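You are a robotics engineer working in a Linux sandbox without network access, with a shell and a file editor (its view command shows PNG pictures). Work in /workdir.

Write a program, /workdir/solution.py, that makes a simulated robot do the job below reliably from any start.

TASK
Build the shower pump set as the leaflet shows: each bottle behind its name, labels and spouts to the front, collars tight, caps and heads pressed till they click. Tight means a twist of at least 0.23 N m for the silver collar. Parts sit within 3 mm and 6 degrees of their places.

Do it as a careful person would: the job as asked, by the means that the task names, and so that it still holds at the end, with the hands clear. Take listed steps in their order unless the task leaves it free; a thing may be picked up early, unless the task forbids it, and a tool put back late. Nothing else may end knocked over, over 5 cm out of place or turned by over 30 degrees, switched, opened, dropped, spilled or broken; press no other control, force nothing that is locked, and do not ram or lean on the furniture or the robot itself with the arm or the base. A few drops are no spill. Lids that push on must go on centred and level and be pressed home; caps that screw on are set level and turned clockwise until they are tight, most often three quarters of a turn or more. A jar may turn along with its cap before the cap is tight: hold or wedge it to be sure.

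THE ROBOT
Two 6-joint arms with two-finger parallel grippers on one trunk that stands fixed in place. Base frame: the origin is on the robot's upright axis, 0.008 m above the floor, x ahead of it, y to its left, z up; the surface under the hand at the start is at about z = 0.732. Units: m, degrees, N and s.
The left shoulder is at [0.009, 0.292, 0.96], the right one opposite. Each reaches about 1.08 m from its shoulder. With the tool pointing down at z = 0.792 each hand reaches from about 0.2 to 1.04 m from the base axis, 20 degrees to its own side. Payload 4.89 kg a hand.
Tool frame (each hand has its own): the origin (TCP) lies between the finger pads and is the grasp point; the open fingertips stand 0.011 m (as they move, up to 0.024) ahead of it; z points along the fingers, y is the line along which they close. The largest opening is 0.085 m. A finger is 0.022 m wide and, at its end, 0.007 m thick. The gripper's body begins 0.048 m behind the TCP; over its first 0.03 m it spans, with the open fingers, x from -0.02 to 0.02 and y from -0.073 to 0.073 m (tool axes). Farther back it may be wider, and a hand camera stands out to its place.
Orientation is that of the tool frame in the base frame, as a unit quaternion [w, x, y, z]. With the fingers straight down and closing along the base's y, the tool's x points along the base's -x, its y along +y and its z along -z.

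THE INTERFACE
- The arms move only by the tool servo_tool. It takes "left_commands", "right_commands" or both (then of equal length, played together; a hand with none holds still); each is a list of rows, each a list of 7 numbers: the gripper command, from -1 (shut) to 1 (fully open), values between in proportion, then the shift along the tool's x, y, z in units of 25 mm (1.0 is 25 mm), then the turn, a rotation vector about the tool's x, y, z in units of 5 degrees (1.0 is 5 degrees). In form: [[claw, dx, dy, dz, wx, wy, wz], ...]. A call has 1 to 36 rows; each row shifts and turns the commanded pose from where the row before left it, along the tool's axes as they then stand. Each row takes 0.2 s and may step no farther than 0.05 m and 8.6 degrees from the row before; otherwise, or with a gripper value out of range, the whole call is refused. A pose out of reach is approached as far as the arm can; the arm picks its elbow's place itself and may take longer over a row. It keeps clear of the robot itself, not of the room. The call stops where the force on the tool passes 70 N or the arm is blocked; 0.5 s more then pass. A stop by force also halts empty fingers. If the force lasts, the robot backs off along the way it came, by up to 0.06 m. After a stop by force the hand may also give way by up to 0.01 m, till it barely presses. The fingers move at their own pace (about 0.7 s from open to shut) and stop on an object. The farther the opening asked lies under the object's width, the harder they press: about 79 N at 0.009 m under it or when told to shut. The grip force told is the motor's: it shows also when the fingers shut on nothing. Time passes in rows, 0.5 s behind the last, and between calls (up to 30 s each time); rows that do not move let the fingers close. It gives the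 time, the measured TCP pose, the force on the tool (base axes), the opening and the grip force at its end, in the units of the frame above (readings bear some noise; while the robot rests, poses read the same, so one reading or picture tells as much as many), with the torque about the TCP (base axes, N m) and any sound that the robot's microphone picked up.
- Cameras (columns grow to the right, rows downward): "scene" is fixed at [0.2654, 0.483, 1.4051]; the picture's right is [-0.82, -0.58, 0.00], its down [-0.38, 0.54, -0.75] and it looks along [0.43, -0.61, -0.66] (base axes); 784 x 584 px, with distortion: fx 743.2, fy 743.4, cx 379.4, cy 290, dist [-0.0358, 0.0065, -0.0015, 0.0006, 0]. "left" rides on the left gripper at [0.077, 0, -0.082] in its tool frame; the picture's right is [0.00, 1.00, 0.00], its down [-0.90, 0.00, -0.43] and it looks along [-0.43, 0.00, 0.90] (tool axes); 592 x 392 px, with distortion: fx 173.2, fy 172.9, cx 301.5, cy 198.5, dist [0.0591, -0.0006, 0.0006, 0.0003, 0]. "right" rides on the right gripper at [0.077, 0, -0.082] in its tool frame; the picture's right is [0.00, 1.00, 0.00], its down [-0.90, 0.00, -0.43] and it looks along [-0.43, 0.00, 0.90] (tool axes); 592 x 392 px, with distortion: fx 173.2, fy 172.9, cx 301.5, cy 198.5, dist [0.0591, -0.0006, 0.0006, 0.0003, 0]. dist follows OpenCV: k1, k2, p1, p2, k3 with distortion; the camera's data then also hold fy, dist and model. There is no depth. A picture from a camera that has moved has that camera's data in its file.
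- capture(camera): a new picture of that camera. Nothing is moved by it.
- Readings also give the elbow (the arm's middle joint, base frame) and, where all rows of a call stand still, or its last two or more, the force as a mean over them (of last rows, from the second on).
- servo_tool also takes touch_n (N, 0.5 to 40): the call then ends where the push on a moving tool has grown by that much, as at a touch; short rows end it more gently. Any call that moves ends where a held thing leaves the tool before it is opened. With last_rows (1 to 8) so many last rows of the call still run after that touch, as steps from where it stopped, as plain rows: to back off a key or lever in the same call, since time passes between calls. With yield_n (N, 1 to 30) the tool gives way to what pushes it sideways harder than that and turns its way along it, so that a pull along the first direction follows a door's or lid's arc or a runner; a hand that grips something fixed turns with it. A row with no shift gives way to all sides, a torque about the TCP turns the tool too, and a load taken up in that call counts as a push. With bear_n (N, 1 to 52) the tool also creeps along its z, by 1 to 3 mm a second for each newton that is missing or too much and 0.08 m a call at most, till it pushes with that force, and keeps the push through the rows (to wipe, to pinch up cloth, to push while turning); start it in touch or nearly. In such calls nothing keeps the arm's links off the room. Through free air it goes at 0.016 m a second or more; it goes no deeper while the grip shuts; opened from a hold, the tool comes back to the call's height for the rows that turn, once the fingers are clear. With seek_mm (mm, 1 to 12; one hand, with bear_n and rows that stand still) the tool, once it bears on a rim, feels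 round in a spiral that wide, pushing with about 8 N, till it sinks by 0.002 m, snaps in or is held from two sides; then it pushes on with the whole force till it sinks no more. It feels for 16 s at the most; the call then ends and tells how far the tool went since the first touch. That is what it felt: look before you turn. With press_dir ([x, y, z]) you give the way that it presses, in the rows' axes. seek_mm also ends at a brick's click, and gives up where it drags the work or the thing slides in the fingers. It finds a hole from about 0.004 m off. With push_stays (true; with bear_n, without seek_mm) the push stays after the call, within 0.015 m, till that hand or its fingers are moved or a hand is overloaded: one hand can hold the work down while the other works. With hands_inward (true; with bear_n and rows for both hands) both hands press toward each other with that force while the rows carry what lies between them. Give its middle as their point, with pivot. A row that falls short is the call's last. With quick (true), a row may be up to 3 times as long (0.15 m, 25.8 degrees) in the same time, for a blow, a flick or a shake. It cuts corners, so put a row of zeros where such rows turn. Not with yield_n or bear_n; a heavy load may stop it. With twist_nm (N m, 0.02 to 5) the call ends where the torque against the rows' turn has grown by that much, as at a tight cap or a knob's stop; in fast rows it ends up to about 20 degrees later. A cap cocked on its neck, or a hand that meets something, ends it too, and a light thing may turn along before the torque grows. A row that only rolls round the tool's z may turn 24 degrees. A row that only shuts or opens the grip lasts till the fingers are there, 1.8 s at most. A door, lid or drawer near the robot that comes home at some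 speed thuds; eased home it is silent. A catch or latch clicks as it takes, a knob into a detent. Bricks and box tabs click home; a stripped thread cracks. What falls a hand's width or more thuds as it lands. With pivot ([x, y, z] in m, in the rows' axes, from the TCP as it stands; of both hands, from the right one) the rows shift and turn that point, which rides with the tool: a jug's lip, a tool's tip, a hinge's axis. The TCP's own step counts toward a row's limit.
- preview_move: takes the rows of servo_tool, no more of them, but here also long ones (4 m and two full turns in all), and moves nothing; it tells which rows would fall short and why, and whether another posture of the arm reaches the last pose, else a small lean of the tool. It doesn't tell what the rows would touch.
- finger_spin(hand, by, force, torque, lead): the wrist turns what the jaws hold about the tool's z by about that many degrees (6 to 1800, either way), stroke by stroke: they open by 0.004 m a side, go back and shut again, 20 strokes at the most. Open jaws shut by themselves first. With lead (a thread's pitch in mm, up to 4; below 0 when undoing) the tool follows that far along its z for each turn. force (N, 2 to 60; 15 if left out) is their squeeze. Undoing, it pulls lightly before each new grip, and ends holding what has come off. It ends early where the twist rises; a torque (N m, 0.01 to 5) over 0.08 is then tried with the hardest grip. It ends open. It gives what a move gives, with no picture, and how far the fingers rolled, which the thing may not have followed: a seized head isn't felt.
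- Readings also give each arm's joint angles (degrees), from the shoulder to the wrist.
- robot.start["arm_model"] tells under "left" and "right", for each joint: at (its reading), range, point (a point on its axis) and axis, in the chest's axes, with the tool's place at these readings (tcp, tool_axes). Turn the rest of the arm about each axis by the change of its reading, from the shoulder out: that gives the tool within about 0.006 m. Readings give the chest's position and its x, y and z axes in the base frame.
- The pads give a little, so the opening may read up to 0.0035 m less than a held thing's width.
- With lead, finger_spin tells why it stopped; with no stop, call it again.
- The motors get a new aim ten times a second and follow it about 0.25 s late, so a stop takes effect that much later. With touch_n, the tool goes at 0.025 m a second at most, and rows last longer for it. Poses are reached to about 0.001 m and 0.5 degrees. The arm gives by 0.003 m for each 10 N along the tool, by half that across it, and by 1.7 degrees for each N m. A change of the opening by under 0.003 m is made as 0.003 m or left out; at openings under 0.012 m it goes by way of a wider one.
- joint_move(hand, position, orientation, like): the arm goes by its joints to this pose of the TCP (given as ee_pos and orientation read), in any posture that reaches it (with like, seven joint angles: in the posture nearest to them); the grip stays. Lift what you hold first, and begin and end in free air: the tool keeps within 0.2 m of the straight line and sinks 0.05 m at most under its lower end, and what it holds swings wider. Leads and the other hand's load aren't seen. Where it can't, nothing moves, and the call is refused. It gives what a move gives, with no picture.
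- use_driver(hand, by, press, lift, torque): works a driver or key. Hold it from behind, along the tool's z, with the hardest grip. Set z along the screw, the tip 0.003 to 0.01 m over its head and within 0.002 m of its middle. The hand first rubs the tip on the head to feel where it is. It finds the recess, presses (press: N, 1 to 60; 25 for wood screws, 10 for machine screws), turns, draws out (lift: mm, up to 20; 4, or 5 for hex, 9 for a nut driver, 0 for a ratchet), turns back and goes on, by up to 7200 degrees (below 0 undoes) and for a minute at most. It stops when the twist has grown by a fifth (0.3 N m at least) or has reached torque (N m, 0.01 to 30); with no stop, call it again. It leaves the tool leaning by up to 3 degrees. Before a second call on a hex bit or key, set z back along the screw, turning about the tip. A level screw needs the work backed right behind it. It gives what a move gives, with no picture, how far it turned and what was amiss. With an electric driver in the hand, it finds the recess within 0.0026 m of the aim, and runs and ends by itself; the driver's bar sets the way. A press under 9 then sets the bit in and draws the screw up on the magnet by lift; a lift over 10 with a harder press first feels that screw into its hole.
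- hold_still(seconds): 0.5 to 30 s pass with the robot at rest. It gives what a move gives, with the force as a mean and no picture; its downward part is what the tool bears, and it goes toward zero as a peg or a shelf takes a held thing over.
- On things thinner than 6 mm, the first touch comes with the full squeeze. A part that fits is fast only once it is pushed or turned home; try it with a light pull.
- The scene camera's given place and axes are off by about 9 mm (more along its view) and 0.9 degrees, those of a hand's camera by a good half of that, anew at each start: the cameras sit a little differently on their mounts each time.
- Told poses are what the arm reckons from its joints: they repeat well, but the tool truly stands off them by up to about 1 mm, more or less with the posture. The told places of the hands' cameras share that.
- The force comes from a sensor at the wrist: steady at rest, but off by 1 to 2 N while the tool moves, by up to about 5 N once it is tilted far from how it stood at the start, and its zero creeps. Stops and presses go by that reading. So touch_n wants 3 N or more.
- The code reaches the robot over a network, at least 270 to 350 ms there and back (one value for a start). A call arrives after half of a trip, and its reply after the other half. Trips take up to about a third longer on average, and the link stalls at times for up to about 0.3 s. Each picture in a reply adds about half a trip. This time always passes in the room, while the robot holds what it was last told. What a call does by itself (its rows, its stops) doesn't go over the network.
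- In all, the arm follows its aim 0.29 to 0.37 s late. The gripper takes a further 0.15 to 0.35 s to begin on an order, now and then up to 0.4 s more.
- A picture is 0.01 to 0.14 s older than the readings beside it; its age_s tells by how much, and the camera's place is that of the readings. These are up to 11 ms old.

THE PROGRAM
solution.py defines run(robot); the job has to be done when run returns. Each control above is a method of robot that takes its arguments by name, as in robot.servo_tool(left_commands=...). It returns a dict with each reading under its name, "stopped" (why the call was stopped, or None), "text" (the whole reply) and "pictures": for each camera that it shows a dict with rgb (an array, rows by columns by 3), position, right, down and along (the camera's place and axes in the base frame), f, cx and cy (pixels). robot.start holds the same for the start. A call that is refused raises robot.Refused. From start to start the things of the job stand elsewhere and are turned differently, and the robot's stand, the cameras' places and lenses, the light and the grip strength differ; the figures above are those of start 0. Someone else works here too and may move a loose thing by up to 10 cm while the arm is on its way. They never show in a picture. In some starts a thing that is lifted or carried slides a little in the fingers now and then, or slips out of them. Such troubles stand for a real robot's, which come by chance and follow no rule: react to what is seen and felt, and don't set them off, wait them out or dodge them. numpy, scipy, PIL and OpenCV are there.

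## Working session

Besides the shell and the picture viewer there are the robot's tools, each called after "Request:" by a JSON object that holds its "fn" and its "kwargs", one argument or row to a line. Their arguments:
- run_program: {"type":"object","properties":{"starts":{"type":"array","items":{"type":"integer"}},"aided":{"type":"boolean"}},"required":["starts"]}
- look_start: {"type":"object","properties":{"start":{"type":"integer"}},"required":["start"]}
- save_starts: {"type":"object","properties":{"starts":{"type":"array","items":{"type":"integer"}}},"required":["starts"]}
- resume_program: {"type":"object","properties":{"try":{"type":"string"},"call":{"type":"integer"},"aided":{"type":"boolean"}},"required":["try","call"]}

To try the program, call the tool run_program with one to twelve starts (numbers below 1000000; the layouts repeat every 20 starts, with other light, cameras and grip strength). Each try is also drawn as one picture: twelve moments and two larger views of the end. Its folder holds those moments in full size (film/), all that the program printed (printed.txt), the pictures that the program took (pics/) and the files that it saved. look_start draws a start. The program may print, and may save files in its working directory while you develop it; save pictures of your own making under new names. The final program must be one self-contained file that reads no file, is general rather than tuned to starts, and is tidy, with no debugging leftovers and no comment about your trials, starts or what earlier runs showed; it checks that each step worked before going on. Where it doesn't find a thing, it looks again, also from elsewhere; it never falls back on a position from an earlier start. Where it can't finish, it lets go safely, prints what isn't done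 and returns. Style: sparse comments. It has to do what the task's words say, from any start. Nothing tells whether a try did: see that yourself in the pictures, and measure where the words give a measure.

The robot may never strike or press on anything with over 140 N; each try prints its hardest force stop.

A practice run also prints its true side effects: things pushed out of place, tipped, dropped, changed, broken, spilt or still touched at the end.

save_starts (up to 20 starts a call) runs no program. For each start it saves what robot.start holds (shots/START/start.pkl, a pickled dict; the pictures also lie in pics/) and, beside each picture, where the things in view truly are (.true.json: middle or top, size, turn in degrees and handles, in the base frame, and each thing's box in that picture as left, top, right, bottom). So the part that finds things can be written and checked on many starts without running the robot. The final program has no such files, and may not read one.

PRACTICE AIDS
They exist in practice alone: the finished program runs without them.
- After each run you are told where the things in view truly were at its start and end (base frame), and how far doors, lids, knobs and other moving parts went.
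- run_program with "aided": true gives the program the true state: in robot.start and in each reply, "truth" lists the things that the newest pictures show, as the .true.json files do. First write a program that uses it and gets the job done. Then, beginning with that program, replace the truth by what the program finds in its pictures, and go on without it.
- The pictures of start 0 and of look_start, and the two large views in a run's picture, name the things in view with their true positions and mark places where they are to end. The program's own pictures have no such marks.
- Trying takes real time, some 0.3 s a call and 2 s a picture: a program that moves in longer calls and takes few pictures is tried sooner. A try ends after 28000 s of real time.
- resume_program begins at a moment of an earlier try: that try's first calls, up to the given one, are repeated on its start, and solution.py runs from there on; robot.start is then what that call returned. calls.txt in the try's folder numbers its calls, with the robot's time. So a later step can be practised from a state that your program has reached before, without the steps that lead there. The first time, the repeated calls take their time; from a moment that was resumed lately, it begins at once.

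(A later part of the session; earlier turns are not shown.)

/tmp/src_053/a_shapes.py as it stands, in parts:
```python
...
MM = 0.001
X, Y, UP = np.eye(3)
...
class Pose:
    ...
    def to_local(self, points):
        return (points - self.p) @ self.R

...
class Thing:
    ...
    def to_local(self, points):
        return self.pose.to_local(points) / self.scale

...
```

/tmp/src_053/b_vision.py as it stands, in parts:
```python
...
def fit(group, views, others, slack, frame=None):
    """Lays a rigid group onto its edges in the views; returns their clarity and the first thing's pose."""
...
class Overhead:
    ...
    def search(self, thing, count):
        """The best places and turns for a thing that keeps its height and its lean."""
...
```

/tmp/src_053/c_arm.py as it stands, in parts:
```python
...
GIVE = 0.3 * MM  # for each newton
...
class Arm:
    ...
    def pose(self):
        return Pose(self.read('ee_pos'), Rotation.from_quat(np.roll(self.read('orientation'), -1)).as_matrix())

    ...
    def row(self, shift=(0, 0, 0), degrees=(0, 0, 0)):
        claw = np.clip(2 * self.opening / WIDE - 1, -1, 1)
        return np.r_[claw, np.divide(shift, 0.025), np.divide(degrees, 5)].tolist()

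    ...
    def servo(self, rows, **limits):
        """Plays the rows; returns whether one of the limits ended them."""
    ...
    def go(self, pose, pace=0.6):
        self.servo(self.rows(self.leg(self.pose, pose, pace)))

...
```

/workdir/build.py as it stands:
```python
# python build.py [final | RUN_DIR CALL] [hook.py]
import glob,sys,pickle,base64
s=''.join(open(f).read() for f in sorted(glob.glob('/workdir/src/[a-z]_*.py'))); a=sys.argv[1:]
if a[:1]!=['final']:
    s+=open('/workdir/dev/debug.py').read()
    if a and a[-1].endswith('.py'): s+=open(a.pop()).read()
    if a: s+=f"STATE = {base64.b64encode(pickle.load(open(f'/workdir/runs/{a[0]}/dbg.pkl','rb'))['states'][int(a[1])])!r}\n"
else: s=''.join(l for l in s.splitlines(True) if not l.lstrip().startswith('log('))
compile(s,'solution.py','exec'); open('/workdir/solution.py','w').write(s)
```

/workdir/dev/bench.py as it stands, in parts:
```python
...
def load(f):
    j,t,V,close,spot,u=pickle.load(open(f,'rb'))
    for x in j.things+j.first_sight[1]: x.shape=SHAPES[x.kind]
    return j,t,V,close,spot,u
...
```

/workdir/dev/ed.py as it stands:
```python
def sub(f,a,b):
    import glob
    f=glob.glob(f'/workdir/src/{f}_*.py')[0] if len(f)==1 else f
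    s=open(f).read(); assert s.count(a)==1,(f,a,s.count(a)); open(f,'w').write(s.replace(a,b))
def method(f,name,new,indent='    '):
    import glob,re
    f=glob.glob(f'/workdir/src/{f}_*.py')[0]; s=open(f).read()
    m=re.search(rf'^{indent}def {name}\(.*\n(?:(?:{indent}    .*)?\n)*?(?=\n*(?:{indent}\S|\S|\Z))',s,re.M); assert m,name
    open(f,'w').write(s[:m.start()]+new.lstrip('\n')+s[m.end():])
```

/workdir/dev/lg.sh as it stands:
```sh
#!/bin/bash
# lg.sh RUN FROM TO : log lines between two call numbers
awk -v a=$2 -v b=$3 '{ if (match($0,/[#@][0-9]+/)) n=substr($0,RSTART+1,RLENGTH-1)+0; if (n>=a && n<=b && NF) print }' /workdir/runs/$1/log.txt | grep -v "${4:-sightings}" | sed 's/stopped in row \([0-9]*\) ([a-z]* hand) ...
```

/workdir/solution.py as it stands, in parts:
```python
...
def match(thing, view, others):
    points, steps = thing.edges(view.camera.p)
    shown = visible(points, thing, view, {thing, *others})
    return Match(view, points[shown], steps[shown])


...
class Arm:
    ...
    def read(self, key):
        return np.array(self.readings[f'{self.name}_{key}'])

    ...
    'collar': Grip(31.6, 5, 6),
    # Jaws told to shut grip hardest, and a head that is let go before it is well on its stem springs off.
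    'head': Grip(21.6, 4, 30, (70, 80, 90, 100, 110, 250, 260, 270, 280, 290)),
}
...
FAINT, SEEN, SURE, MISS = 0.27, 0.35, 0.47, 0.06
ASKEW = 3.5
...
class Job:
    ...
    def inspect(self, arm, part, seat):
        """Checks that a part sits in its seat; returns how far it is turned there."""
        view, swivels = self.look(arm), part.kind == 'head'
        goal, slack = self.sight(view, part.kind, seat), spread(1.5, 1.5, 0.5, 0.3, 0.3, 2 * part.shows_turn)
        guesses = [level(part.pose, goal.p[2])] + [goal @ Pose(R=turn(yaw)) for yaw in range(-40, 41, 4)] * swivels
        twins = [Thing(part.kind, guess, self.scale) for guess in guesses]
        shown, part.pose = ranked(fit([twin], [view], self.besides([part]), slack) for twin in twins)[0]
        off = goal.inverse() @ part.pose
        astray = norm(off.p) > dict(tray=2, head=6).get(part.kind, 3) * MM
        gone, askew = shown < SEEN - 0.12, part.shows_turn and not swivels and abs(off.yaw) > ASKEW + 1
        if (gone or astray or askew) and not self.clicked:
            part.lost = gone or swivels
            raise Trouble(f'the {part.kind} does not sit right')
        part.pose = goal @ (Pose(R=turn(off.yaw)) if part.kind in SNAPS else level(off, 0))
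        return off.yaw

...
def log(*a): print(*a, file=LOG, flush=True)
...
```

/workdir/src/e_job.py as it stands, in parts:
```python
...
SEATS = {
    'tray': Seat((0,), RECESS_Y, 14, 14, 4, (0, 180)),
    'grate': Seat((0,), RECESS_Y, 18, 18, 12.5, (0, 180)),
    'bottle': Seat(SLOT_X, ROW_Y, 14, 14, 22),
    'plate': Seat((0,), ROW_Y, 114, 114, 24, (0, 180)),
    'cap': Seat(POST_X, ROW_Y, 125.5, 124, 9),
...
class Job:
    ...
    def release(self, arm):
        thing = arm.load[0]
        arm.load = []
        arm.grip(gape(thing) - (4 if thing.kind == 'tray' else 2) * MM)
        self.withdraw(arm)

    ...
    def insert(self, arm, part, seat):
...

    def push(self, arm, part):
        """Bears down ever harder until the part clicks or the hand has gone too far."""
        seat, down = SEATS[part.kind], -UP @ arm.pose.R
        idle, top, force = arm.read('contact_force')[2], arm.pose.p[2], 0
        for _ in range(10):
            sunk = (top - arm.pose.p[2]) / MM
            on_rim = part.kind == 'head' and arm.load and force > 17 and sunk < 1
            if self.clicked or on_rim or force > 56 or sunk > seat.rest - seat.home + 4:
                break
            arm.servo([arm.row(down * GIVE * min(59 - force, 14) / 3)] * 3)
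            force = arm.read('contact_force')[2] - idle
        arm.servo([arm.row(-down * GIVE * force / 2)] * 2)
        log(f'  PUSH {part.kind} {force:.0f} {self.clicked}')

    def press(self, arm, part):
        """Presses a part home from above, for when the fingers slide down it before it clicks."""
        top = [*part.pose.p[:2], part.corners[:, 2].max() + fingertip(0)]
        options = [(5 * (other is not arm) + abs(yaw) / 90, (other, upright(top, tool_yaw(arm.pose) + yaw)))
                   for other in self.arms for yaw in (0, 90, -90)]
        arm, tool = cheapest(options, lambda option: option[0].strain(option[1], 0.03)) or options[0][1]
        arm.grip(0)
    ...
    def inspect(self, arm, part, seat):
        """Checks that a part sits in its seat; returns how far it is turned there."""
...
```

Request:
{"fn": "run_program", "kwargs": {
  "starts": [213,169,170,133,203,178],
  "aided": true
}}

```text
start 213: the program ran to its end; ended at 1673 s after 612 calls; force stops 0; side effects: ps head1 on the floor; picture: runs/069_start213/film.png
truly, at the start (base frame, m): pump stand middle [0.746, -0.137, 0.8], turned -84.0 degrees; black drip tray middle [0.909, -0.163, 0.745], turned 90.0 degrees; drip grate middle [0.568, -0.389, 0.748], turned -169.0 degrees; shampoo refill bottle middle [0.864, 0.2, 0.795], turned -109.0 degrees; white pump middle [0.886, -0.34, 0.822], turned -103.0 degrees; conditioner refill bottle middle [0.773, 0.058, 0.795], turned -86.0 degrees; white pump middle [0.877, -0.381, 0.822], turned -103.0 degrees; body wash refill bottle middle [0.885, 0.004, 0.795], turned -78.0 degrees; white pump middle [0.867, -0.422, 0.822], turned -103.0 degrees; bamboo top plate middle [0.521, -0.04, 0.742], turned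 72.0 degrees; silver collar middle [0.709, 0.046, 0.744], turned 30.0 degrees; black pump head middle [0.687, -0.301, 0.746], turned -125.0 degrees; silver collar middle [0.622, 0.051, 0.744], turned -81.0 degrees; black pump head middle [0.717, -0.368, 0.746], turned 94.0 degrees; silver collar middle [0.589, 0.115, 0.744], turned -62.0 degrees; black pump head middle [0.765, -0.314, 0.746], turned -82.0 degrees
truly, at the end (base frame, m): pump stand middle [0.455, 0.215, 0.8], turned -99.0 degrees; black drip tray middle [0.422, 0.221, 0.758], turned 80.0 degrees; drip grate middle [0.423, 0.22, 0.765], turned 81.0 degrees; shampoo refill bottle middle [0.497, 0.268, 0.808], turned -99.0 degrees; white pump middle [0.477, 0.152, 0.833], turned 100.0 degrees; conditioner refill bottle middle [0.487, 0.209, 0.808], turned -101.0 degrees; white pump middle [0.496, 0.267, 0.833], turned -161.0 degrees; body wash refill bottle middle [0.477, 0.152, 0.808], turned -101.0 degrees; white pump middle [0.487, 0.209, 0.833], turned -77.0 degrees; bamboo top plate middle [0.487, 0.21, 0.849], turned -99.0 degrees; silver collar middle [0.477, 0.152, 0.865], turned -41.0 degrees; silver collar middle [0.487, 0.209, 0.865], turned -117.0 degrees; black pump head middle [0.717, -0.368, 0.746], turned 94.0 degrees; silver collar middle [0.497, 0.268, 0.865], turned -163.0 degrees; black pump head middle [0.765, -0.314, 0.746], turned -82.0 degrees; post cap middle [0.503, 0.312, 0.863], turned -76.0 degrees
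@368 ('collar', 2) Trying again: the collar has moved.
@455 ('head', 0) Trying again: the head did not click.
@490 ('head', 0) Trying again: the head was not found.
@532 ('head', 0) Trying again: the head was not gripped.
Trying again: the head was not found.
Trying again: the head was not found.
Stopped: the head was not found.
Not fitted: head 1, head 2, head 3

start 169: the program ran to its end; ended at 1067 s after 458 calls; force stops 0; side effects: none; picture: runs/069_start169/film.png
truly, at the start (base frame, m): pump stand middle [0.697, -0.04, 0.807], turned -137.0 degrees; black drip tray middle [0.497, -0.081, 0.752], turned -79.0 degrees; drip grate middle [0.419, -0.268, 0.755], turned -35.0 degrees; shampoo refill bottle middle [0.679, 0.336, 0.802], turned -178.0 degrees; white pump middle [0.769, -0.249, 0.828], turned -66.0 degrees; conditioner refill bottle middle [0.777, 0.152, 0.802], turned -69.0 degrees; white pump middle [0.786, -0.288, 0.828], turned -66.0 degrees; body wash refill bottle middle [0.695, 0.248, 0.802], turned -90.0 degrees; white pump middle [0.803, -0.326, 0.828], turned -66.0 degrees; bamboo top plate middle [0.433, 0.191, 0.748], turned -151.0 degrees; silver collar middle [0.522, 0.066, 0.751], turned -75.0 degrees; black pump head middle [0.582, -0.226, 0.753], turned -117.0 degrees; silver collar middle [0.677, 0.122, 0.751], turned -71.0 degrees; black pump head middle [0.669, -0.286, 0.753], turned -91.0 degrees; silver collar middle [0.631, 0.215, 0.751], turned -110.0 degrees; black pump head middle [0.676, -0.349, 0.753], turned -135.0 degrees
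truly, at the end (base frame, m): pump stand middle [0.698, -0.04, 0.807], turned -137.0 degrees; black drip tray middle [0.675, -0.015, 0.765], turned -137.0 degrees; drip grate middle [0.676, -0.015, 0.772], turned 43.0 degrees; shampoo refill bottle middle [0.762, -0.023, 0.815], turned -137.0 degrees; white pump middle [0.762, -0.023, 0.839], turned -72.0 degrees; conditioner refill bottle middle [0.72, -0.063, 0.815], turned -138.0 degrees; white pump middle [0.72, -0.062, 0.839], turned 99.0 degrees; body wash refill bottle middle [0.678, -0.103, 0.815], turned -138.0 degrees; white pump middle [0.678, -0.102, 0.839], turned 98.0 degrees; bamboo top plate middle [0.72, -0.063, 0.855], turned -137.0 degrees; silver collar middle [0.72, -0.063, 0.871], turned 19.0 degrees; black pump head middle [0.751, -0.011, 0.909], turned -137.0 degrees; silver collar middle [0.762, -0.023, 0.871], turned -10.0 degrees; black pump head middle [0.667, -0.09, 0.909], turned -138.0 degrees; silver collar middle [0.678, -0.103, 0.871], turned -19.0 degrees; black pump head middle [0.709, -0.05, 0.909], turned -137.0 degrees

start 170: the program ran to its end; ended at 1097 s after 526 calls; force stops 0; side effects: none; picture: runs/069_start170/film.png
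truly, at the start (base frame, m): pump stand middle [0.837, -0.095, 0.816], turned -74.0 degrees; black drip tray middle [0.566, -0.099, 0.758], turned 154.0 degrees; drip grate middle [0.642, -0.281, 0.761], turned 81.0 degrees; shampoo refill bottle middle [0.88, 0.29, 0.81], turned -107.0 degrees; white pump middle [0.847, -0.311, 0.838], turned -87.0 degrees; conditioner refill bottle middle [0.855, 0.107, 0.81], turned -98.0 degrees; white pump middle [0.85, -0.355, 0.838], turned -87.0 degrees; body wash refill bottle middle [0.82, 0.19, 0.81], turned -108.0 degrees; white pump middle [0.853, -0.399, 0.838], turned -87.0 degrees; bamboo top plate middle [0.575, 0.118, 0.754], turned -21.0 degrees; silver collar middle [0.699, 0.001, 0.757], turned 67.0 degrees; black pump head middle [0.751, -0.268, 0.759], turned -92.0 degrees; silver collar middle [0.748, 0.13, 0.757], turned -87.0 degrees; black pump head middle [0.76, -0.318, 0.759], turned -89.0 degrees; silver collar middle [0.778, 0.255, 0.757], turned -80.0 degrees; black pump head middle [0.744, -0.392, 0.759], turned -73.0 degrees
truly, at the end (base frame, m): pump stand middle [0.576, -0.102, 0.816], turned -75.0 degrees; black drip tray middle [0.542, -0.112, 0.771], turned -75.0 degrees; drip grate middle [0.542, -0.111, 0.779], turned 105.0 degrees; shampoo refill bottle middle [0.593, -0.033, 0.824], turned -75.0 degrees; white pump middle [0.625, -0.151, 0.85], turned -22.0 degrees; conditioner refill bottle middle [0.608, -0.092, 0.824], turned -75.0 degrees; white pump middle [0.592, -0.033, 0.85], turned -152.0 degrees; body wash refill bottle middle [0.625, -0.151, 0.824], turned -75.0 degrees; white pump middle [0.608, -0.092, 0.85], turned 163.0 degrees; bamboo top plate middle [0.609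, -0.092, 0.867], turned 105.0 degrees; silver collar middle [0.593, -0.033, 0.883], turned 20.0 degrees; black pump head middle [0.592, -0.096, 0.924], turned -75.0 degrees; silver collar middle [0.608, -0.092, 0.883], turned 49.0 degrees; black pump head middle [0.608, -0.156, 0.923], turned -75.0 degrees; silver collar middle [0.625, -0.151, 0.883], turned 86.0 degrees; black pump head middle [0.576, -0.037, 0.923], turned -75.0 degrees

start 133: the program ran to its end; ended at 1231 s after 532 calls; force stops 0; side effects: none; picture: runs/069_start133/film.png
truly, at the start (base frame, m): pump stand middle [0.746, -0.137, 0.8], turned -84.0 degrees; black drip tray middle [0.909, -0.163, 0.745], turned 90.0 degrees; drip grate middle [0.568, -0.389, 0.748], turned -169.0 degrees; shampoo refill bottle middle [0.864, 0.2, 0.795], turned -109.0 degrees; white pump middle [0.886, -0.34, 0.822], turned -103.0 degrees; conditioner refill bottle middle [0.773, 0.058, 0.795], turned -86.0 degrees; white pump middle [0.877, -0.381, 0.822], turned -103.0 degrees; body wash refill bottle middle [0.885, 0.004, 0.795], turned -78.0 degrees; white pump middle [0.867, -0.422, 0.822], turned -103.0 degrees; bamboo top plate middle [0.521, -0.04, 0.742], turned 72.0 degrees; silver collar middle [0.709, 0.046, 0.744], turned 30.0 degrees; black pump head middle [0.687, -0.301, 0.746], turned -125.0 degrees; silver collar middle [0.622, 0.051, 0.744], turned -81.0 degrees; black pump head middle [0.717, -0.368, 0.746], turned 94.0 degrees; silver collar middle [0.589, 0.115, 0.744], turned -62.0 degrees; black pump head middle [0.765, -0.314, 0.746], turned -82.0 degrees
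truly, at the end (base frame, m): pump stand middle [0.455, 0.216, 0.8], turned -102.0 degrees; black drip tray middle [0.422, 0.223, 0.758], turned 79.0 degrees; drip grate middle [0.423, 0.223, 0.765], turned 78.0 degrees; shampoo refill bottle middle [0.499, 0.267, 0.808], turned -101.0 degrees; white pump middle [0.476, 0.152, 0.833], turned -75.0 degrees; conditioner refill bottle middle [0.487, 0.21, 0.808], turned -102.0 degrees; white pump middle [0.499, 0.267, 0.833], turned -163.0 degrees; body wash refill bottle middle [0.476, 0.152, 0.808], turned -102.0 degrees; white pump middle [0.487, 0.21, 0.833], turned 137.0 degrees; bamboo top plate middle [0.487, 0.209, 0.849], turned 79.0 degrees; silver collar middle [0.476, 0.152, 0.865], turned -12.0 degrees; black pump head middle [0.483, 0.27, 0.902], turned -101.0 degrees; silver collar middle [0.487, 0.21, 0.865], turned -104.0 degrees; black pump head middle [0.46, 0.155, 0.902], turned -101.0 degrees; silver collar middle [0.499, 0.267, 0.865], turned -165.0 degrees; black pump head middle [0.471, 0.214, 0.902], turned -103.0 degrees
@481 ('head', 2) Trying again: the part slipped out.

start 203: the program ran to its end; ended at 1446 s after 571 calls; force stops 0; side effects: none; picture: runs/069_start203/film.png
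truly, at the start (base frame, m): pump stand middle [0.847, 0.115, 0.817], turned 96.0 degrees; black drip tray middle [0.535, 0.153, 0.755], turned 28.0 degrees; drip grate middle [0.592, -0.009, 0.758], turned -111.0 degrees; shampoo refill bottle middle [0.835, 0.487, 0.811], turned -96.0 degrees; white pump middle [0.882, -0.094, 0.84], turned -95.0 degrees; conditioner refill bottle middle [0.816, 0.297, 0.811], turned -139.0 degrees; white pump middle [0.878, -0.141, 0.84], turned -95.0 degrees; body wash refill bottle middle [0.808, 0.388, 0.811], turned 134.0 degrees; white pump middle [0.874, -0.188, 0.84], turned -95.0 degrees; bamboo top plate middle [0.577, 0.403, 0.751], turned 99.0 degrees; silver collar middle [0.707, 0.248, 0.754], turned -76.0 degrees; black pump head middle [0.73, 0.036, 0.756], turned -65.0 degrees; silver collar middle [0.663, 0.317, 0.754], turned -88.0 degrees; black pump head middle [0.746, -0.047, 0.756], turned -121.0 degrees; silver collar middle [0.694, 0.458, 0.754], turned -63.0 degrees; black pump head middle [0.677, -0.176, 0.756], turned -81.0 degrees
truly, at the end (base frame, m): pump stand middle [0.591, 0.05, 0.817], turned 95.0 degrees; black drip tray middle [0.629, 0.054, 0.769], turned -85.0 degrees; drip grate middle [0.629, 0.054, 0.777], turned 95.0 degrees; shampoo refill bottle middle [0.562, -0.018, 0.825], turned 94.0 degrees; white pump middle [0.55, 0.112, 0.853], turned -127.0 degrees; conditioner refill bottle middle [0.556, 0.046, 0.825], turned 95.0 degrees; white pump middle [0.557, 0.046, 0.853], turned -147.0 degrees; body wash refill bottle middle [0.549, 0.112, 0.825], turned 97.0 degrees; white pump middle [0.562, -0.018, 0.853], turned -147.0 degrees; bamboo top plate middle [0.556, 0.048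, 0.871], turned -84.0 degrees; silver collar middle [0.562, -0.018, 0.888], turned -72.0 degrees; black pump head middle [0.581, -0.017, 0.93], turned 92.0 degrees; silver collar middle [0.556, 0.046, 0.888], turned -21.0 degrees; black pump head middle [0.575, 0.048, 0.93], turned 95.0 degrees; silver collar middle [0.549, 0.112, 0.888], turned -29.0 degrees; black pump head middle [0.568, 0.114, 0.93], turned 96.0 degrees
@285 ('pump', 2) Trying again: the part slipped out.

start 178: the program ran to its end; ended at 1106 s after 459 calls; force stops 0; side effects: none; picture: runs/069_start178/film.png
truly, at the start (base frame, m): pump stand middle [0.69, -0.117, 0.809], turned -117.0 degrees; black drip tray middle [0.423, -0.203, 0.751], turned 92.0 degrees; drip grate middle [0.442, -0.449, 0.755], turned -53.0 degrees; shampoo refill bottle middle [0.806, 0.203, 0.804], turned 16.0 degrees; white pump middle [0.753, -0.319, 0.831], turned -99.0 degrees; conditioner refill bottle middle [0.721, 0.073, 0.804], turned -99.0 degrees; white pump middle [0.746, -0.363, 0.831], turned -99.0 degrees; body wash refill bottle middle [0.717, 0.179, 0.804], turned -85.0 degrees; white pump middle [0.738, -0.407, 0.831], turned -99.0 degrees; bamboo top plate middle [0.415, 0.034, 0.748], turned -54.0 degrees; silver collar middle [0.548, 0.009, 0.751], turned -80.0 degrees; black pump head middle [0.506, -0.171, 0.753], turned -99.0 degrees; silver collar middle [0.616, 0.072, 0.751], turned -45.0 degrees; black pump head middle [0.548, -0.294, 0.753], turned -114.0 degrees; silver collar middle [0.574, 0.206, 0.751], turned -101.0 degrees; black pump head middle [0.586, -0.417, 0.753], turned -50.0 degrees
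truly, at the end (base frame, m): pump stand middle [0.651, -0.113, 0.809], turned -102.0 degrees; black drip tray middle [0.617, -0.106, 0.765], turned 78.0 degrees; drip grate middle [0.617, -0.106, 0.772], turned 78.0 degrees; shampoo refill bottle middle [0.697, -0.061, 0.818], turned -103.0 degrees; white pump middle [0.697, -0.061, 0.843], turned 171.0 degrees; conditioner refill bottle middle [0.684, -0.12, 0.818], turned -103.0 degrees; white pump middle [0.684, -0.12, 0.843], turned 159.0 degrees; body wash refill bottle middle [0.671, -0.18, 0.818], turned -104.0 degrees; white pump middle [0.671, -0.18, 0.843], turned 164.0 degrees; bamboo top plate middle [0.684, -0.121, 0.86], turned 78.0 degrees; silver collar middle [0.684, -0.12, 0.877], turned -127.0 degrees; black pump head middle [0.68, -0.058, 0.916], turned -102.0 degrees; silver collar middle [0.697, -0.061, 0.877], turned -122.0 degrees; black pump head middle [0.667, -0.116, 0.916], turned -102.0 degrees; silver collar middle [0.671, -0.18, 0.877], turned -151.0 degrees; black pump head middle [0.654, -0.177, 0.916], turned -102.0 degrees
```

```bash
cd /workdir; cp /tmp/solution_053.py solution.py; N=$(grep -m1 -o -P '== install @\K\d+(?= head)' runs/069_start213/log.txt); echo $N; bash dev/lg.sh 069_start213 $N 456 "fit" | cut -c1-120 | tail -42; python - <<'E'
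import pickle,re,glob
d=pickle.load(open('runs/069_start213/dbg.pkl','rb'))
for n in sorted(d['truth']):
    if 420<n<462: print(n,[(t['centre'],t['yaw'],t['tilt'],t['foot_top_z']) for t in d['truth'][n] or [] if 'head' in t['name'] and t['centre'][1]>0])
for f in sorted(glob.glob('runs/069*/log.txt')):
    for blk in open(f).read().split('\n== ')[1:]:
        if not re.match(r'install @\d+ head',blk): continue
        seq=re.findall(r' push n3 g\d+.*-> \S+ \S+ (\S+) y\S+ F \S+ \S+ (\S+) T \S+ gap ([\d.]+)/(\d+)(.*)',blk.split('\n release')[0])
        if seq: print(f[14:-8],' '.join(f"{float(s[0])-float(seq[0][0]):.1f}/{float(s[1]):.0f}{'!'*('snap' in s[4])}" for s in seq),'grip',seq[0][3])
E
```

```text
411
#422 t977 r go n2 g0 -> 495.0 267.0 942.8 y-8.0 F -0.2 -0.5 0.4 T 0.03 gap 20.6/33  
#424 t979 r align n1 g0 -> 494.8 265.4 941.6 y-8.0 F -0.2 0.2 0.5 T 0.03 gap 20.6/32  
#425 t980 r align n1 g0 -> 495.0 266.9 940.8 y-7.9 F -0.5 0.5 0.4 T 0.02 gap 20.6/33  
#426 t981 r align n1 g0 -> 494.9 266.8 939.7 y-8.0 F -0.4 0.0 0.1 T 0.01 gap 20.6/33  
#427 t983 r feel n7 g0 -> 495.1 266.9 927.5 y-8.0 F 0.5 0.4 2.2 T 0.03 gap 20.6/33 STOP7 touch
#428 t985 r push n3 g0 -> 495.1 266.7 926.6 y-8.0 F 0.7 1.0 7.2 T 0.03 gap 20.6/32  
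#429 t986 r push n3 g0 -> 495.2 266.8 925.8 y-8.0 F 0.5 0.5 13.7 T 0.02 gap 20.6/33  
#430 t988 r push n3 g0 -> 495.3 266.9 925.4 y-8.0 F -0.3 -0.8 20.5 T 0.02 gap 20.6/33  
#431 t990 r push n3 g0 -> 495.3 267.2 922.5 y-7.9 F -0.4 -1.0 23.7 T 0.02 gap 20.6/33  
#432 t991 r push n3 g0 -> 495.7 267.1 918.5 y-7.9 F 0.4 -1.0 23.6 T 0.02 gap 20.3/33  
#433 t992 r push n3 g0 -> 495.6 267.2 914.1 y-7.9 F -0.7 -0.8 23.9 T 0.03 gap 20.3/33  
#434 t994 r push n2 g0 -> 495.5 267.1 914.1 y-8.0 F 0.6 0.5 12.3 T 0.02 gap 20.3/33  
PUSH head 22 False
release @434 right
#435 t996 r grip n1 g28 -> 495.3 267.0 915.5 y-8.0 F 0.4 0.2 -0.1 T 0.02 gap 28.3/0  
#436 t998 r go n3 g28 -> 494.5 266.2 942.1 y-8.0 F 0.2 0.3 -0.3 T 0.0 gap 28.3/0  thud, thud
inspect @436 right head 496.7 266.9 886.9 y-99 t0 [-58.4 32.0 162.8 y0 t0]
OFF head 0.9 -0.6 -0.0 3.4
press @437 right head 496.3 266.9 899.3 y-96 t0
#438 t1000 r grip n1 g0 -> 494.5 266.2 942.0 y-8.0 F 0.1 0.1 -0.2 T 0.0 gap 0.0/24  
#439 t1003 r travel n8 g0 -> 496.8 267.4 962.3 y-8.0 F 0.4 -0.1 -0.4 T 0.01 gap 0.0/24  
#440 t1004 r align n1 g0 -> 496.9 267.3 961.5 y-8.0 F 0.4 -0.3 -0.1 T 0.02 gap 0.0/24  
#441 t1005 r align n1 g0 -> 496.0 266.6 960.6 y-8.0 F 0.2 0.0 -0.1 T 0.02 gap 0.0/24  
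#442 t1006 r align n1 g0 -> 495.4 267.3 959.4 y-8.0 F -0.2 -0.3 0.6 T 0.02 gap 0.0/24  
#443 t1009 r feel n11 g0 -> 495.6 267.5 934.3 y-8.0 F 0.2 0.1 0.3 T 0.02 gap 0.0/24  
#444 t1011 r push n3 g0 -> 495.8 267.5 930.3 y-8.0 F 0.2 0.4 0.4 T 0.02 gap 0.0/25  
#445 t1012 r push n3 g0 -> 495.8 267.3 926.7 y-8.0 F 0.0 0.0 3.1 T 0.01 gap 0.0/23  
#446 t1014 r push n3 g0 -> 496.0 267.6 926.4 y-8.0 F -0.2 -0.4 9.5 T 0.02 gap 0.0/23  
#447 t1015 r push n3 g0 -> 495.9 267.6 926.3 y-8.0 F -0.2 -0.5 17.1 T 0.01 gap 0.0/23  
#448 t1017 r push n3 g0 -> 496.3 268.0 926.0 y-8.0 F -1.1 -1.9 23.8 T 0.02 gap 0.0/23  
#449 t1018 r push n3 g0 -> 496.5 268.2 926.0 y-8.0 F -1.2 -2.9 31.1 T 0.03 gap 0.0/24  
#450 t1020 r push n3 g0 -> 496.8 268.4 925.9 y-7.9 F -2.2 -4.2 38.3 T 0.02 gap 0.0/24  
#451 t1021 r push n3 g0 -> 496.9 268.5 925.6 y-7.9 F -2.3 -4.8 45.5 T 0.02 gap 0.0/23  
#452 t1023 r push n3 g0 -> 496.9 268.3 925.5 y-8.0 F -2.3 -4.7 54.7 T 0.02 gap 0.0/23  
#453 t1024 r push n3 g0 -> 497.0 268.2 925.5 y-8.0 F -2.0 -4.6 56.6 T 0.01 gap 0.0/23  
#454 t1026 r push n2 g0 -> 497.1 268.0 925.8 y-8.0 F -0.7 -1.8 27.9 T 0.01 gap 0.0/23  
PUSH head 56 False
#455 t1027 r go n3 g0 -> 496.3 266.7 941.5 y-8.0 F 0.2 0.2 -0.4 T 0.01 gap 0.0/24  
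TROUBLE ('head', 0) the head did not click
== install @455 head 0
pick @455 left head 496.3 266.9 899.3 y-96 t0 [0.0 0.0 27.6 y-90 t180]
#456 t1035 r park n31 g0 -> 379.8 -620.4 1074.6 y0.1 F 0.1 0.8 0.0 T 0.0 gap 0.0/24  
421 [([0.481, 0.271, 0.934], -100.0, 1, [0.924, 0.944])]
423 [([0.478, 0.27, 0.926], -99.0, 1, [0.916, 0.935])]
437 [([-0.168, 0.567, 0.005], -11.0, 90, [-0.01, 0.019])]
458 [([-0.168, 0.567, 0.005], -11.0, 90, [-0.01, 0.019])]
460 [([-0.168, 0.567, 0.005], -11.0, 90, [-0.01, 0.019])]
133 0.0/7 -0.9/13 -1.3/20 -2.0/27 -2.9/30 -6.2/33 -10.4/33 grip 51
133 0.0/8 -1.1/13 -1.4/20 -1.8/28 -3.3/34 -7.4/34 -11.6/33 grip 51
133 0.0/10 -0.7/18 -1.5/27 -3.1/33 -6.8/35 -10.5/33 grip 51
169 0.0/7 -0.8/13 -1.2/20 -1.9/28 -3.3/34 -4.4/37 -9.5/35 -13.1/37 grip 33
169 0.0/7 -0.5/13 -2.0/18 -6.6/18! grip 33
169 0.0/7 -1.0/14 -1.5/21 -2.6/28 -7.4/26! grip 33
170 0.0/7 -1.3/12 -2.4/18 -6.4/17! grip 34
170 0.0/6 -1.6/13 -5.0/15! grip 34
170 0.0/8 -2.1/13 -3.0/20 -4.9/24 -9.0/25 -12.4/26 grip 34
178 0.0/8 -1.8/12 -2.1/18 -4.1/22 -4.1/31 -7.8/31! grip 92
178 0.0/7 -1.6/13 -1.7/21 -4.1/23 -4.3/32 -4.3/40 -7.9/42! grip 93
178 0.0/8 -1.2/14 -2.8/20 -3.6/27 -4.1/34 -7.9/36! grip 93
203 0.0/8 -1.2/14 -2.7/19 -3.4/27 -4.5/33 -7.7/34 -13.2/33! grip 33
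203 0.0/8 -1.3/14 -3.0/20 -3.6/28 -4.9/34 -8.6/35 -13.5/34 grip 33
203 0.0/8 -1.1/15 -2.7/20 -3.6/29 -5.2/33 -9.4/34 -9.5/42 -15.4/39! grip 32
213 0.0/7 -0.8/14 -1.2/20 -4.1/24 -8.1/24 -12.5/24 grip 32
```

```bash
cd /workdir; grep "@437" runs/069_start213/log.txt | grep genexpr | awk '{print $5}' | sort -rn | head -3 | tr '\n' ' '; python - <<'E'
import glob,re,collections
d=collections.defaultdict(list); thud=collections.Counter(); tot=collections.Counter()
for f in sorted(glob.glob('runs/0[3-6]*/log.txt')):
    for blk in open(f).read().split('\n== ')[1:]:
        k=re.match(r'install @\d+ (\w+)',blk)[1]
        m=re.search(r'\n release(.*?)\n inspect[^\n]*\n((?:  fit[^\n]*\n)+)(  OFF)?',blk,re.S)
        if not m: continue
        sc=[float(x) for x in re.findall(r'<genexpr> \w+ ([\d.]+)',m[2])]
        tot[k]+=1
        if 'thud' in m[1]: thud[k]+=1; print('thud',f,k,max(sc or [0]))
        if sc: d[k].append(max(sc))
print()
for k in d: print(k,len(d[k]),sorted(d[k])[:10])
E
cat > dev/h_twist.py <<'E'
E
cat > /tmp/push_twist.py <<'E'
import sys; sys.path.insert(0,'dev')
from ed import *
method('e','push','''
    def push(self, arm, part):
        """Bears down ever harder until the part clicks or the hand has gone too far."""
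        seat, down, held_head = SEATS[part.kind], -UP @ arm.pose.R, part.kind == 'head' and arm.load
        idle, top, force = arm.read('contact_force')[2], arm.pose.p[2], 0
        for way in (1, -1) * 5:
            sunk, step = (top - arm.pose.p[2]) / MM, down * GIVE * min(59 - force, 14)
            on_rim = held_head and force > 17 and sunk < 1
            if self.clicked or on_rim or force > 56 or sunk > seat.rest - seat.home + 4:
                break
            if held_head and force > 16 and arm.read('finger_force') < 45:
                # With a weak grip, twisting works a head far enough on to stay there when it is let go.
                rows = [arm.row(step / 16, way * twist * down) for twist in np.repeat((7, -7, -7, 7) * 2, 2)]
                arm.servo(rows, pivot=arm.pose.to_local(part.pose.p).tolist())
            else:
                arm.servo([arm.row(step / 3)] * 3)
            force = arm.read('contact_force')[2] - idle
        arm.servo([arm.row(-down * GIVE * force / 2)] * 2)
        log(f'  PUSH {part.kind} {force:.0f} {self.clicked}')
''')
E
rm dev/h_twist.py; python /tmp/push_twist.py; python build.py 069_start213 411
```

```text
0.25 0.25 0.24 thud runs/069_start213/log.txt head 0.25

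plate 67 [0.0, 0.77, 0.81, 0.81, 0.82, 0.82, 0.82, 0.83, 0.83, 0.83]
bottle 203 [0.35, 0.44, 0.46, 0.47, 0.48, 0.48, 0.48, 0.48, 0.49, 0.49]
cap 115 [0.22, 0.27, 0.27, 0.27, 0.29, 0.3, 0.32, 0.37, 0.37, 0.37]
pump 168 [0.41, 0.44, 0.44, 0.46, 0.47, 0.48, 0.49, 0.49, 0.49, 0.49]
head 154 [0.25, 0.63, 0.64, 0.65, 0.65, 0.66, 0.66, 0.66, 0.66, 0.66]
tray 69 [0.49, 0.5, 0.52, 0.54, 0.58, 0.59, 0.59, 0.6, 0.61, 0.62]
grate 67 [0.75, 0.76, 0.77, 0.79, 0.8, 0.81, 0.81, 0.82, 0.82, 0.84]
```

Request:
{"fn": "resume_program", "kwargs": {
  "try": "069_start213",
  "call": 411,
  "aided": true
}}

```text
start 213: the program ran to its end; ended at 1213 s after 128 calls; force stops 1, the hardest at 83 N; side effects: none; picture: runs/070_start213/film.png
truly, at the start (base frame, m): pump stand middle [0.746, -0.137, 0.8], turned -84.0 degrees; black drip tray middle [0.909, -0.163, 0.745], turned 90.0 degrees; drip grate middle [0.568, -0.389, 0.748], turned -169.0 degrees; shampoo refill bottle middle [0.864, 0.2, 0.795], turned -109.0 degrees; white pump middle [0.886, -0.34, 0.822], turned -103.0 degrees; conditioner refill bottle middle [0.773, 0.058, 0.795], turned -86.0 degrees; white pump middle [0.877, -0.381, 0.822], turned -103.0 degrees; body wash refill bottle middle [0.885, 0.004, 0.795], turned -78.0 degrees; white pump middle [0.867, -0.422, 0.822], turned -103.0 degrees; bamboo top plate middle [0.521, -0.04, 0.742], turned 72.0 degrees; silver collar middle [0.709, 0.046, 0.744], turned 30.0 degrees; black pump head middle [0.687, -0.301, 0.746], turned -125.0 degrees; silver collar middle [0.622, 0.051, 0.744], turned -81.0 degrees; black pump head middle [0.717, -0.368, 0.746], turned 94.0 degrees; silver collar middle [0.589, 0.115, 0.744],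 turned -62.0 degrees; black pump head middle [0.765, -0.314, 0.746], turned -82.0 degrees
truly, at the end (base frame, m): pump stand middle [0.455, 0.215, 0.8], turned -99.0 degrees; black drip tray middle [0.422, 0.221, 0.758], turned 80.0 degrees; drip grate middle [0.423, 0.22, 0.765], turned 81.0 degrees; shampoo refill bottle middle [0.496, 0.267, 0.808], turned -101.0 degrees; white pump middle [0.477, 0.152, 0.833], turned 103.0 degrees; conditioner refill bottle middle [0.487, 0.209, 0.808], turned -97.0 degrees; white pump middle [0.496, 0.267, 0.833], turned -163.0 degrees; body wash refill bottle middle [0.477, 0.152, 0.808], turned -97.0 degrees; white pump middle [0.487, 0.21, 0.833], turned -73.0 degrees; bamboo top plate middle [0.487, 0.21, 0.849], turned -99.0 degrees; silver collar middle [0.477, 0.152, 0.865], turned -37.0 degrees; black pump head middle [0.48, 0.269, 0.902], turned -99.0 degrees; silver collar middle [0.487, 0.209, 0.865], turned -114.0 degrees; black pump head middle [0.461, 0.154, 0.903], turned -99.0 degrees; silver collar middle [0.496, 0.267, 0.865], turned -164.0 degrees; black pump head middle [0.471, 0.212, 0.902], turned -100.0 degrees
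```

```bash
cd /workdir; cp /tmp/solution_053.py solution.py; cat > dev/heads.py <<'E'
import re,glob,sys
for f in sorted(glob.glob(f'runs/{sys.argv[1]}*/log.txt')):
    for blk in open(f).read().split('\n== ')[1:]:
        if not re.match(r'install @\d+ head',blk): continue
        out=[]
        for part in blk.split('\n straighten')[0].split('\n press'):
            seq=re.findall(r' push n(3|16) g\d+.*-> \S+ \S+ (\S+) y\S+ F \S+ \S+ (\S+) T \S+ gap ([\d.]+)/(\d+)(.*)',part)
            if seq: out.append(' '.join(f"{'~'*(s[0]=='16')}{float(s[1])-float(seq[0][1]):.1f}/{float(s[2]):.0f}{'!'*('snap' in s[5])}{'STOP'*('stopped' in s[5])}" for s in seq)+f' g{seq[0][4]}')
        print(f[14:-8],' | '.join(out),'yaw',[x.split()[-1] for x in re.findall(r'OFF head (.*)',blk)])
E
python dev/heads.py 070; grep -B1 -A3 "passed" runs/070_start213/log.txt | cut -c1-220
```

```text
213 0.0/7 -0.9/14 -1.3/20 ~-4.8/22 ~-9.8/24 g33 | 0.0/8 -0.1/15 -0.2/22 -0.6/29 -1.2/36 -1.5/42 -5.4/44! g23 yaw ['16.3', '16.3']
213 0.0/7 -1.0/14 -1.4/21 ~-6.1/23 ~-10.1/24 g33 | 0.0/8 -0.1/16 -0.3/23 -0.9/31 -1.6/39 -2.0/44 -5.0/3!STOP g24 yaw ['-13.6', '-13.8']
213 0.0/8 -0.7/14 -1.4/22 ~-6.5/22 ~-10.6/22! g33 yaw ['-12.6', '0.5', '-0.7', '0.2']
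   #70 t1089 r push n3 g0 -> 487.5 211.7 939.2 y-8.7 F -2.2 -3.1 43.8 T 0.02 gap 0.0/23  
   #71 t1090 r push n3 g0 -> 487.6 211.4 936.2 y-8.7 F -0.5 0.0 2.6 T -0.01 gap 0.0/26 stopped in row 2 (right hand): the force on the tool passed its limit  snap
 release @71 right
   #72 t1092 r grip n1 g28 -> 488.4 211.8 935.1 y-8.7 F 0.3 0.2 0.3 T -0.01 gap 28.0/0  
   #73 t1093 r go n2 g28 -> 488.4 211.8 956.0 y-8.7 F 0.3 0.5 -0.6 T 0.0 gap 28.0/0  
```

```bash
cd /workdir && python - <<'E'
import sys; sys.path.insert(0,'dev')
from ed import *
sub('e',"        gone, askew = shown < SEEN - 0.12, part.shows_turn and not swivels and abs(off.yaw) > ASKEW + 1\n",
"        gone = shown < (SURE if swivels else SEEN - 0.12)\n        askew = part.shows_turn and not swivels and abs(off.yaw) > ASKEW + 1\n")
sub('d',"    # Jaws told to shut grip hardest, and a head that is let go before it is well on its stem springs off.\n","    # Jaws told to shut grip hardest, which a head needs to be pushed on.\n")
E
python build.py final && diff /tmp/solution_053.py solution.py; awk 'length>120' solution.py | wc -l; cp solution.py /tmp/solution_071.py; rm -rf /tmp/src_071; cp -r src /tmp/src_071; md5sum solution.py
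```

```text
837c837,838
<     'head': Grip(21.6, 4, 9, (70, 80, 90, 100, 110, 250, 260, 270, 280, 290)),
---
>     # Jaws told to shut grip hardest, which a head needs to be pushed on.
>     'head': Grip(21.6, 4, 30, (70, 80, 90, 100, 110, 250, 260, 270, 280, 290)),
1639c1640
<         seat, down = SEATS[part.kind], -UP @ arm.pose.R
---
>         seat, down, held_head = SEATS[part.kind], -UP @ arm.pose.R, part.kind == 'head' and arm.load
1641,1643c1642,1644
<         for _ in range(10):
<             sunk = (top - arm.pose.p[2]) / MM
<             on_rim = part.kind == 'head' and arm.load and force > 17 and sunk < 1
---
>         for way in (1, -1) * 5:
>             sunk, step = (top - arm.pose.p[2]) / MM, down * GIVE * min(59 - force, 14)
>             on_rim = held_head and force > 17 and sunk < 1
1646c1647,1652
<             arm.servo([arm.row(down * GIVE * min(59 - force, 14) / 3)] * 3)
---
>             if held_head and force > 16 and arm.read('finger_force') < 45:
>                 # With a weak grip, twisting works a head far enough on to stay there when it is let go.
>                 rows = [arm.row(step / 16, way * twist * down) for twist in np.repeat((7, -7, -7, 7) * 2, 2)]
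>                 arm.servo(rows, pivot=arm.pose.to_local(part.pose.p).tolist())
>             else:
>                 arm.servo([arm.row(step / 3)] * 3)
1675c1681,1682
<         gone, askew = shown < SEEN - 0.12, part.shows_turn and not swivels and abs(off.yaw) > ASKEW + 1
---
>         gone = shown < (SURE if swivels else SEEN - 0.12)
>         askew = part.shows_turn and not swivels and abs(off.yaw) > ASKEW + 1
0
7f9444c0655fa2b8fc930743367d8c98  solution.py
```

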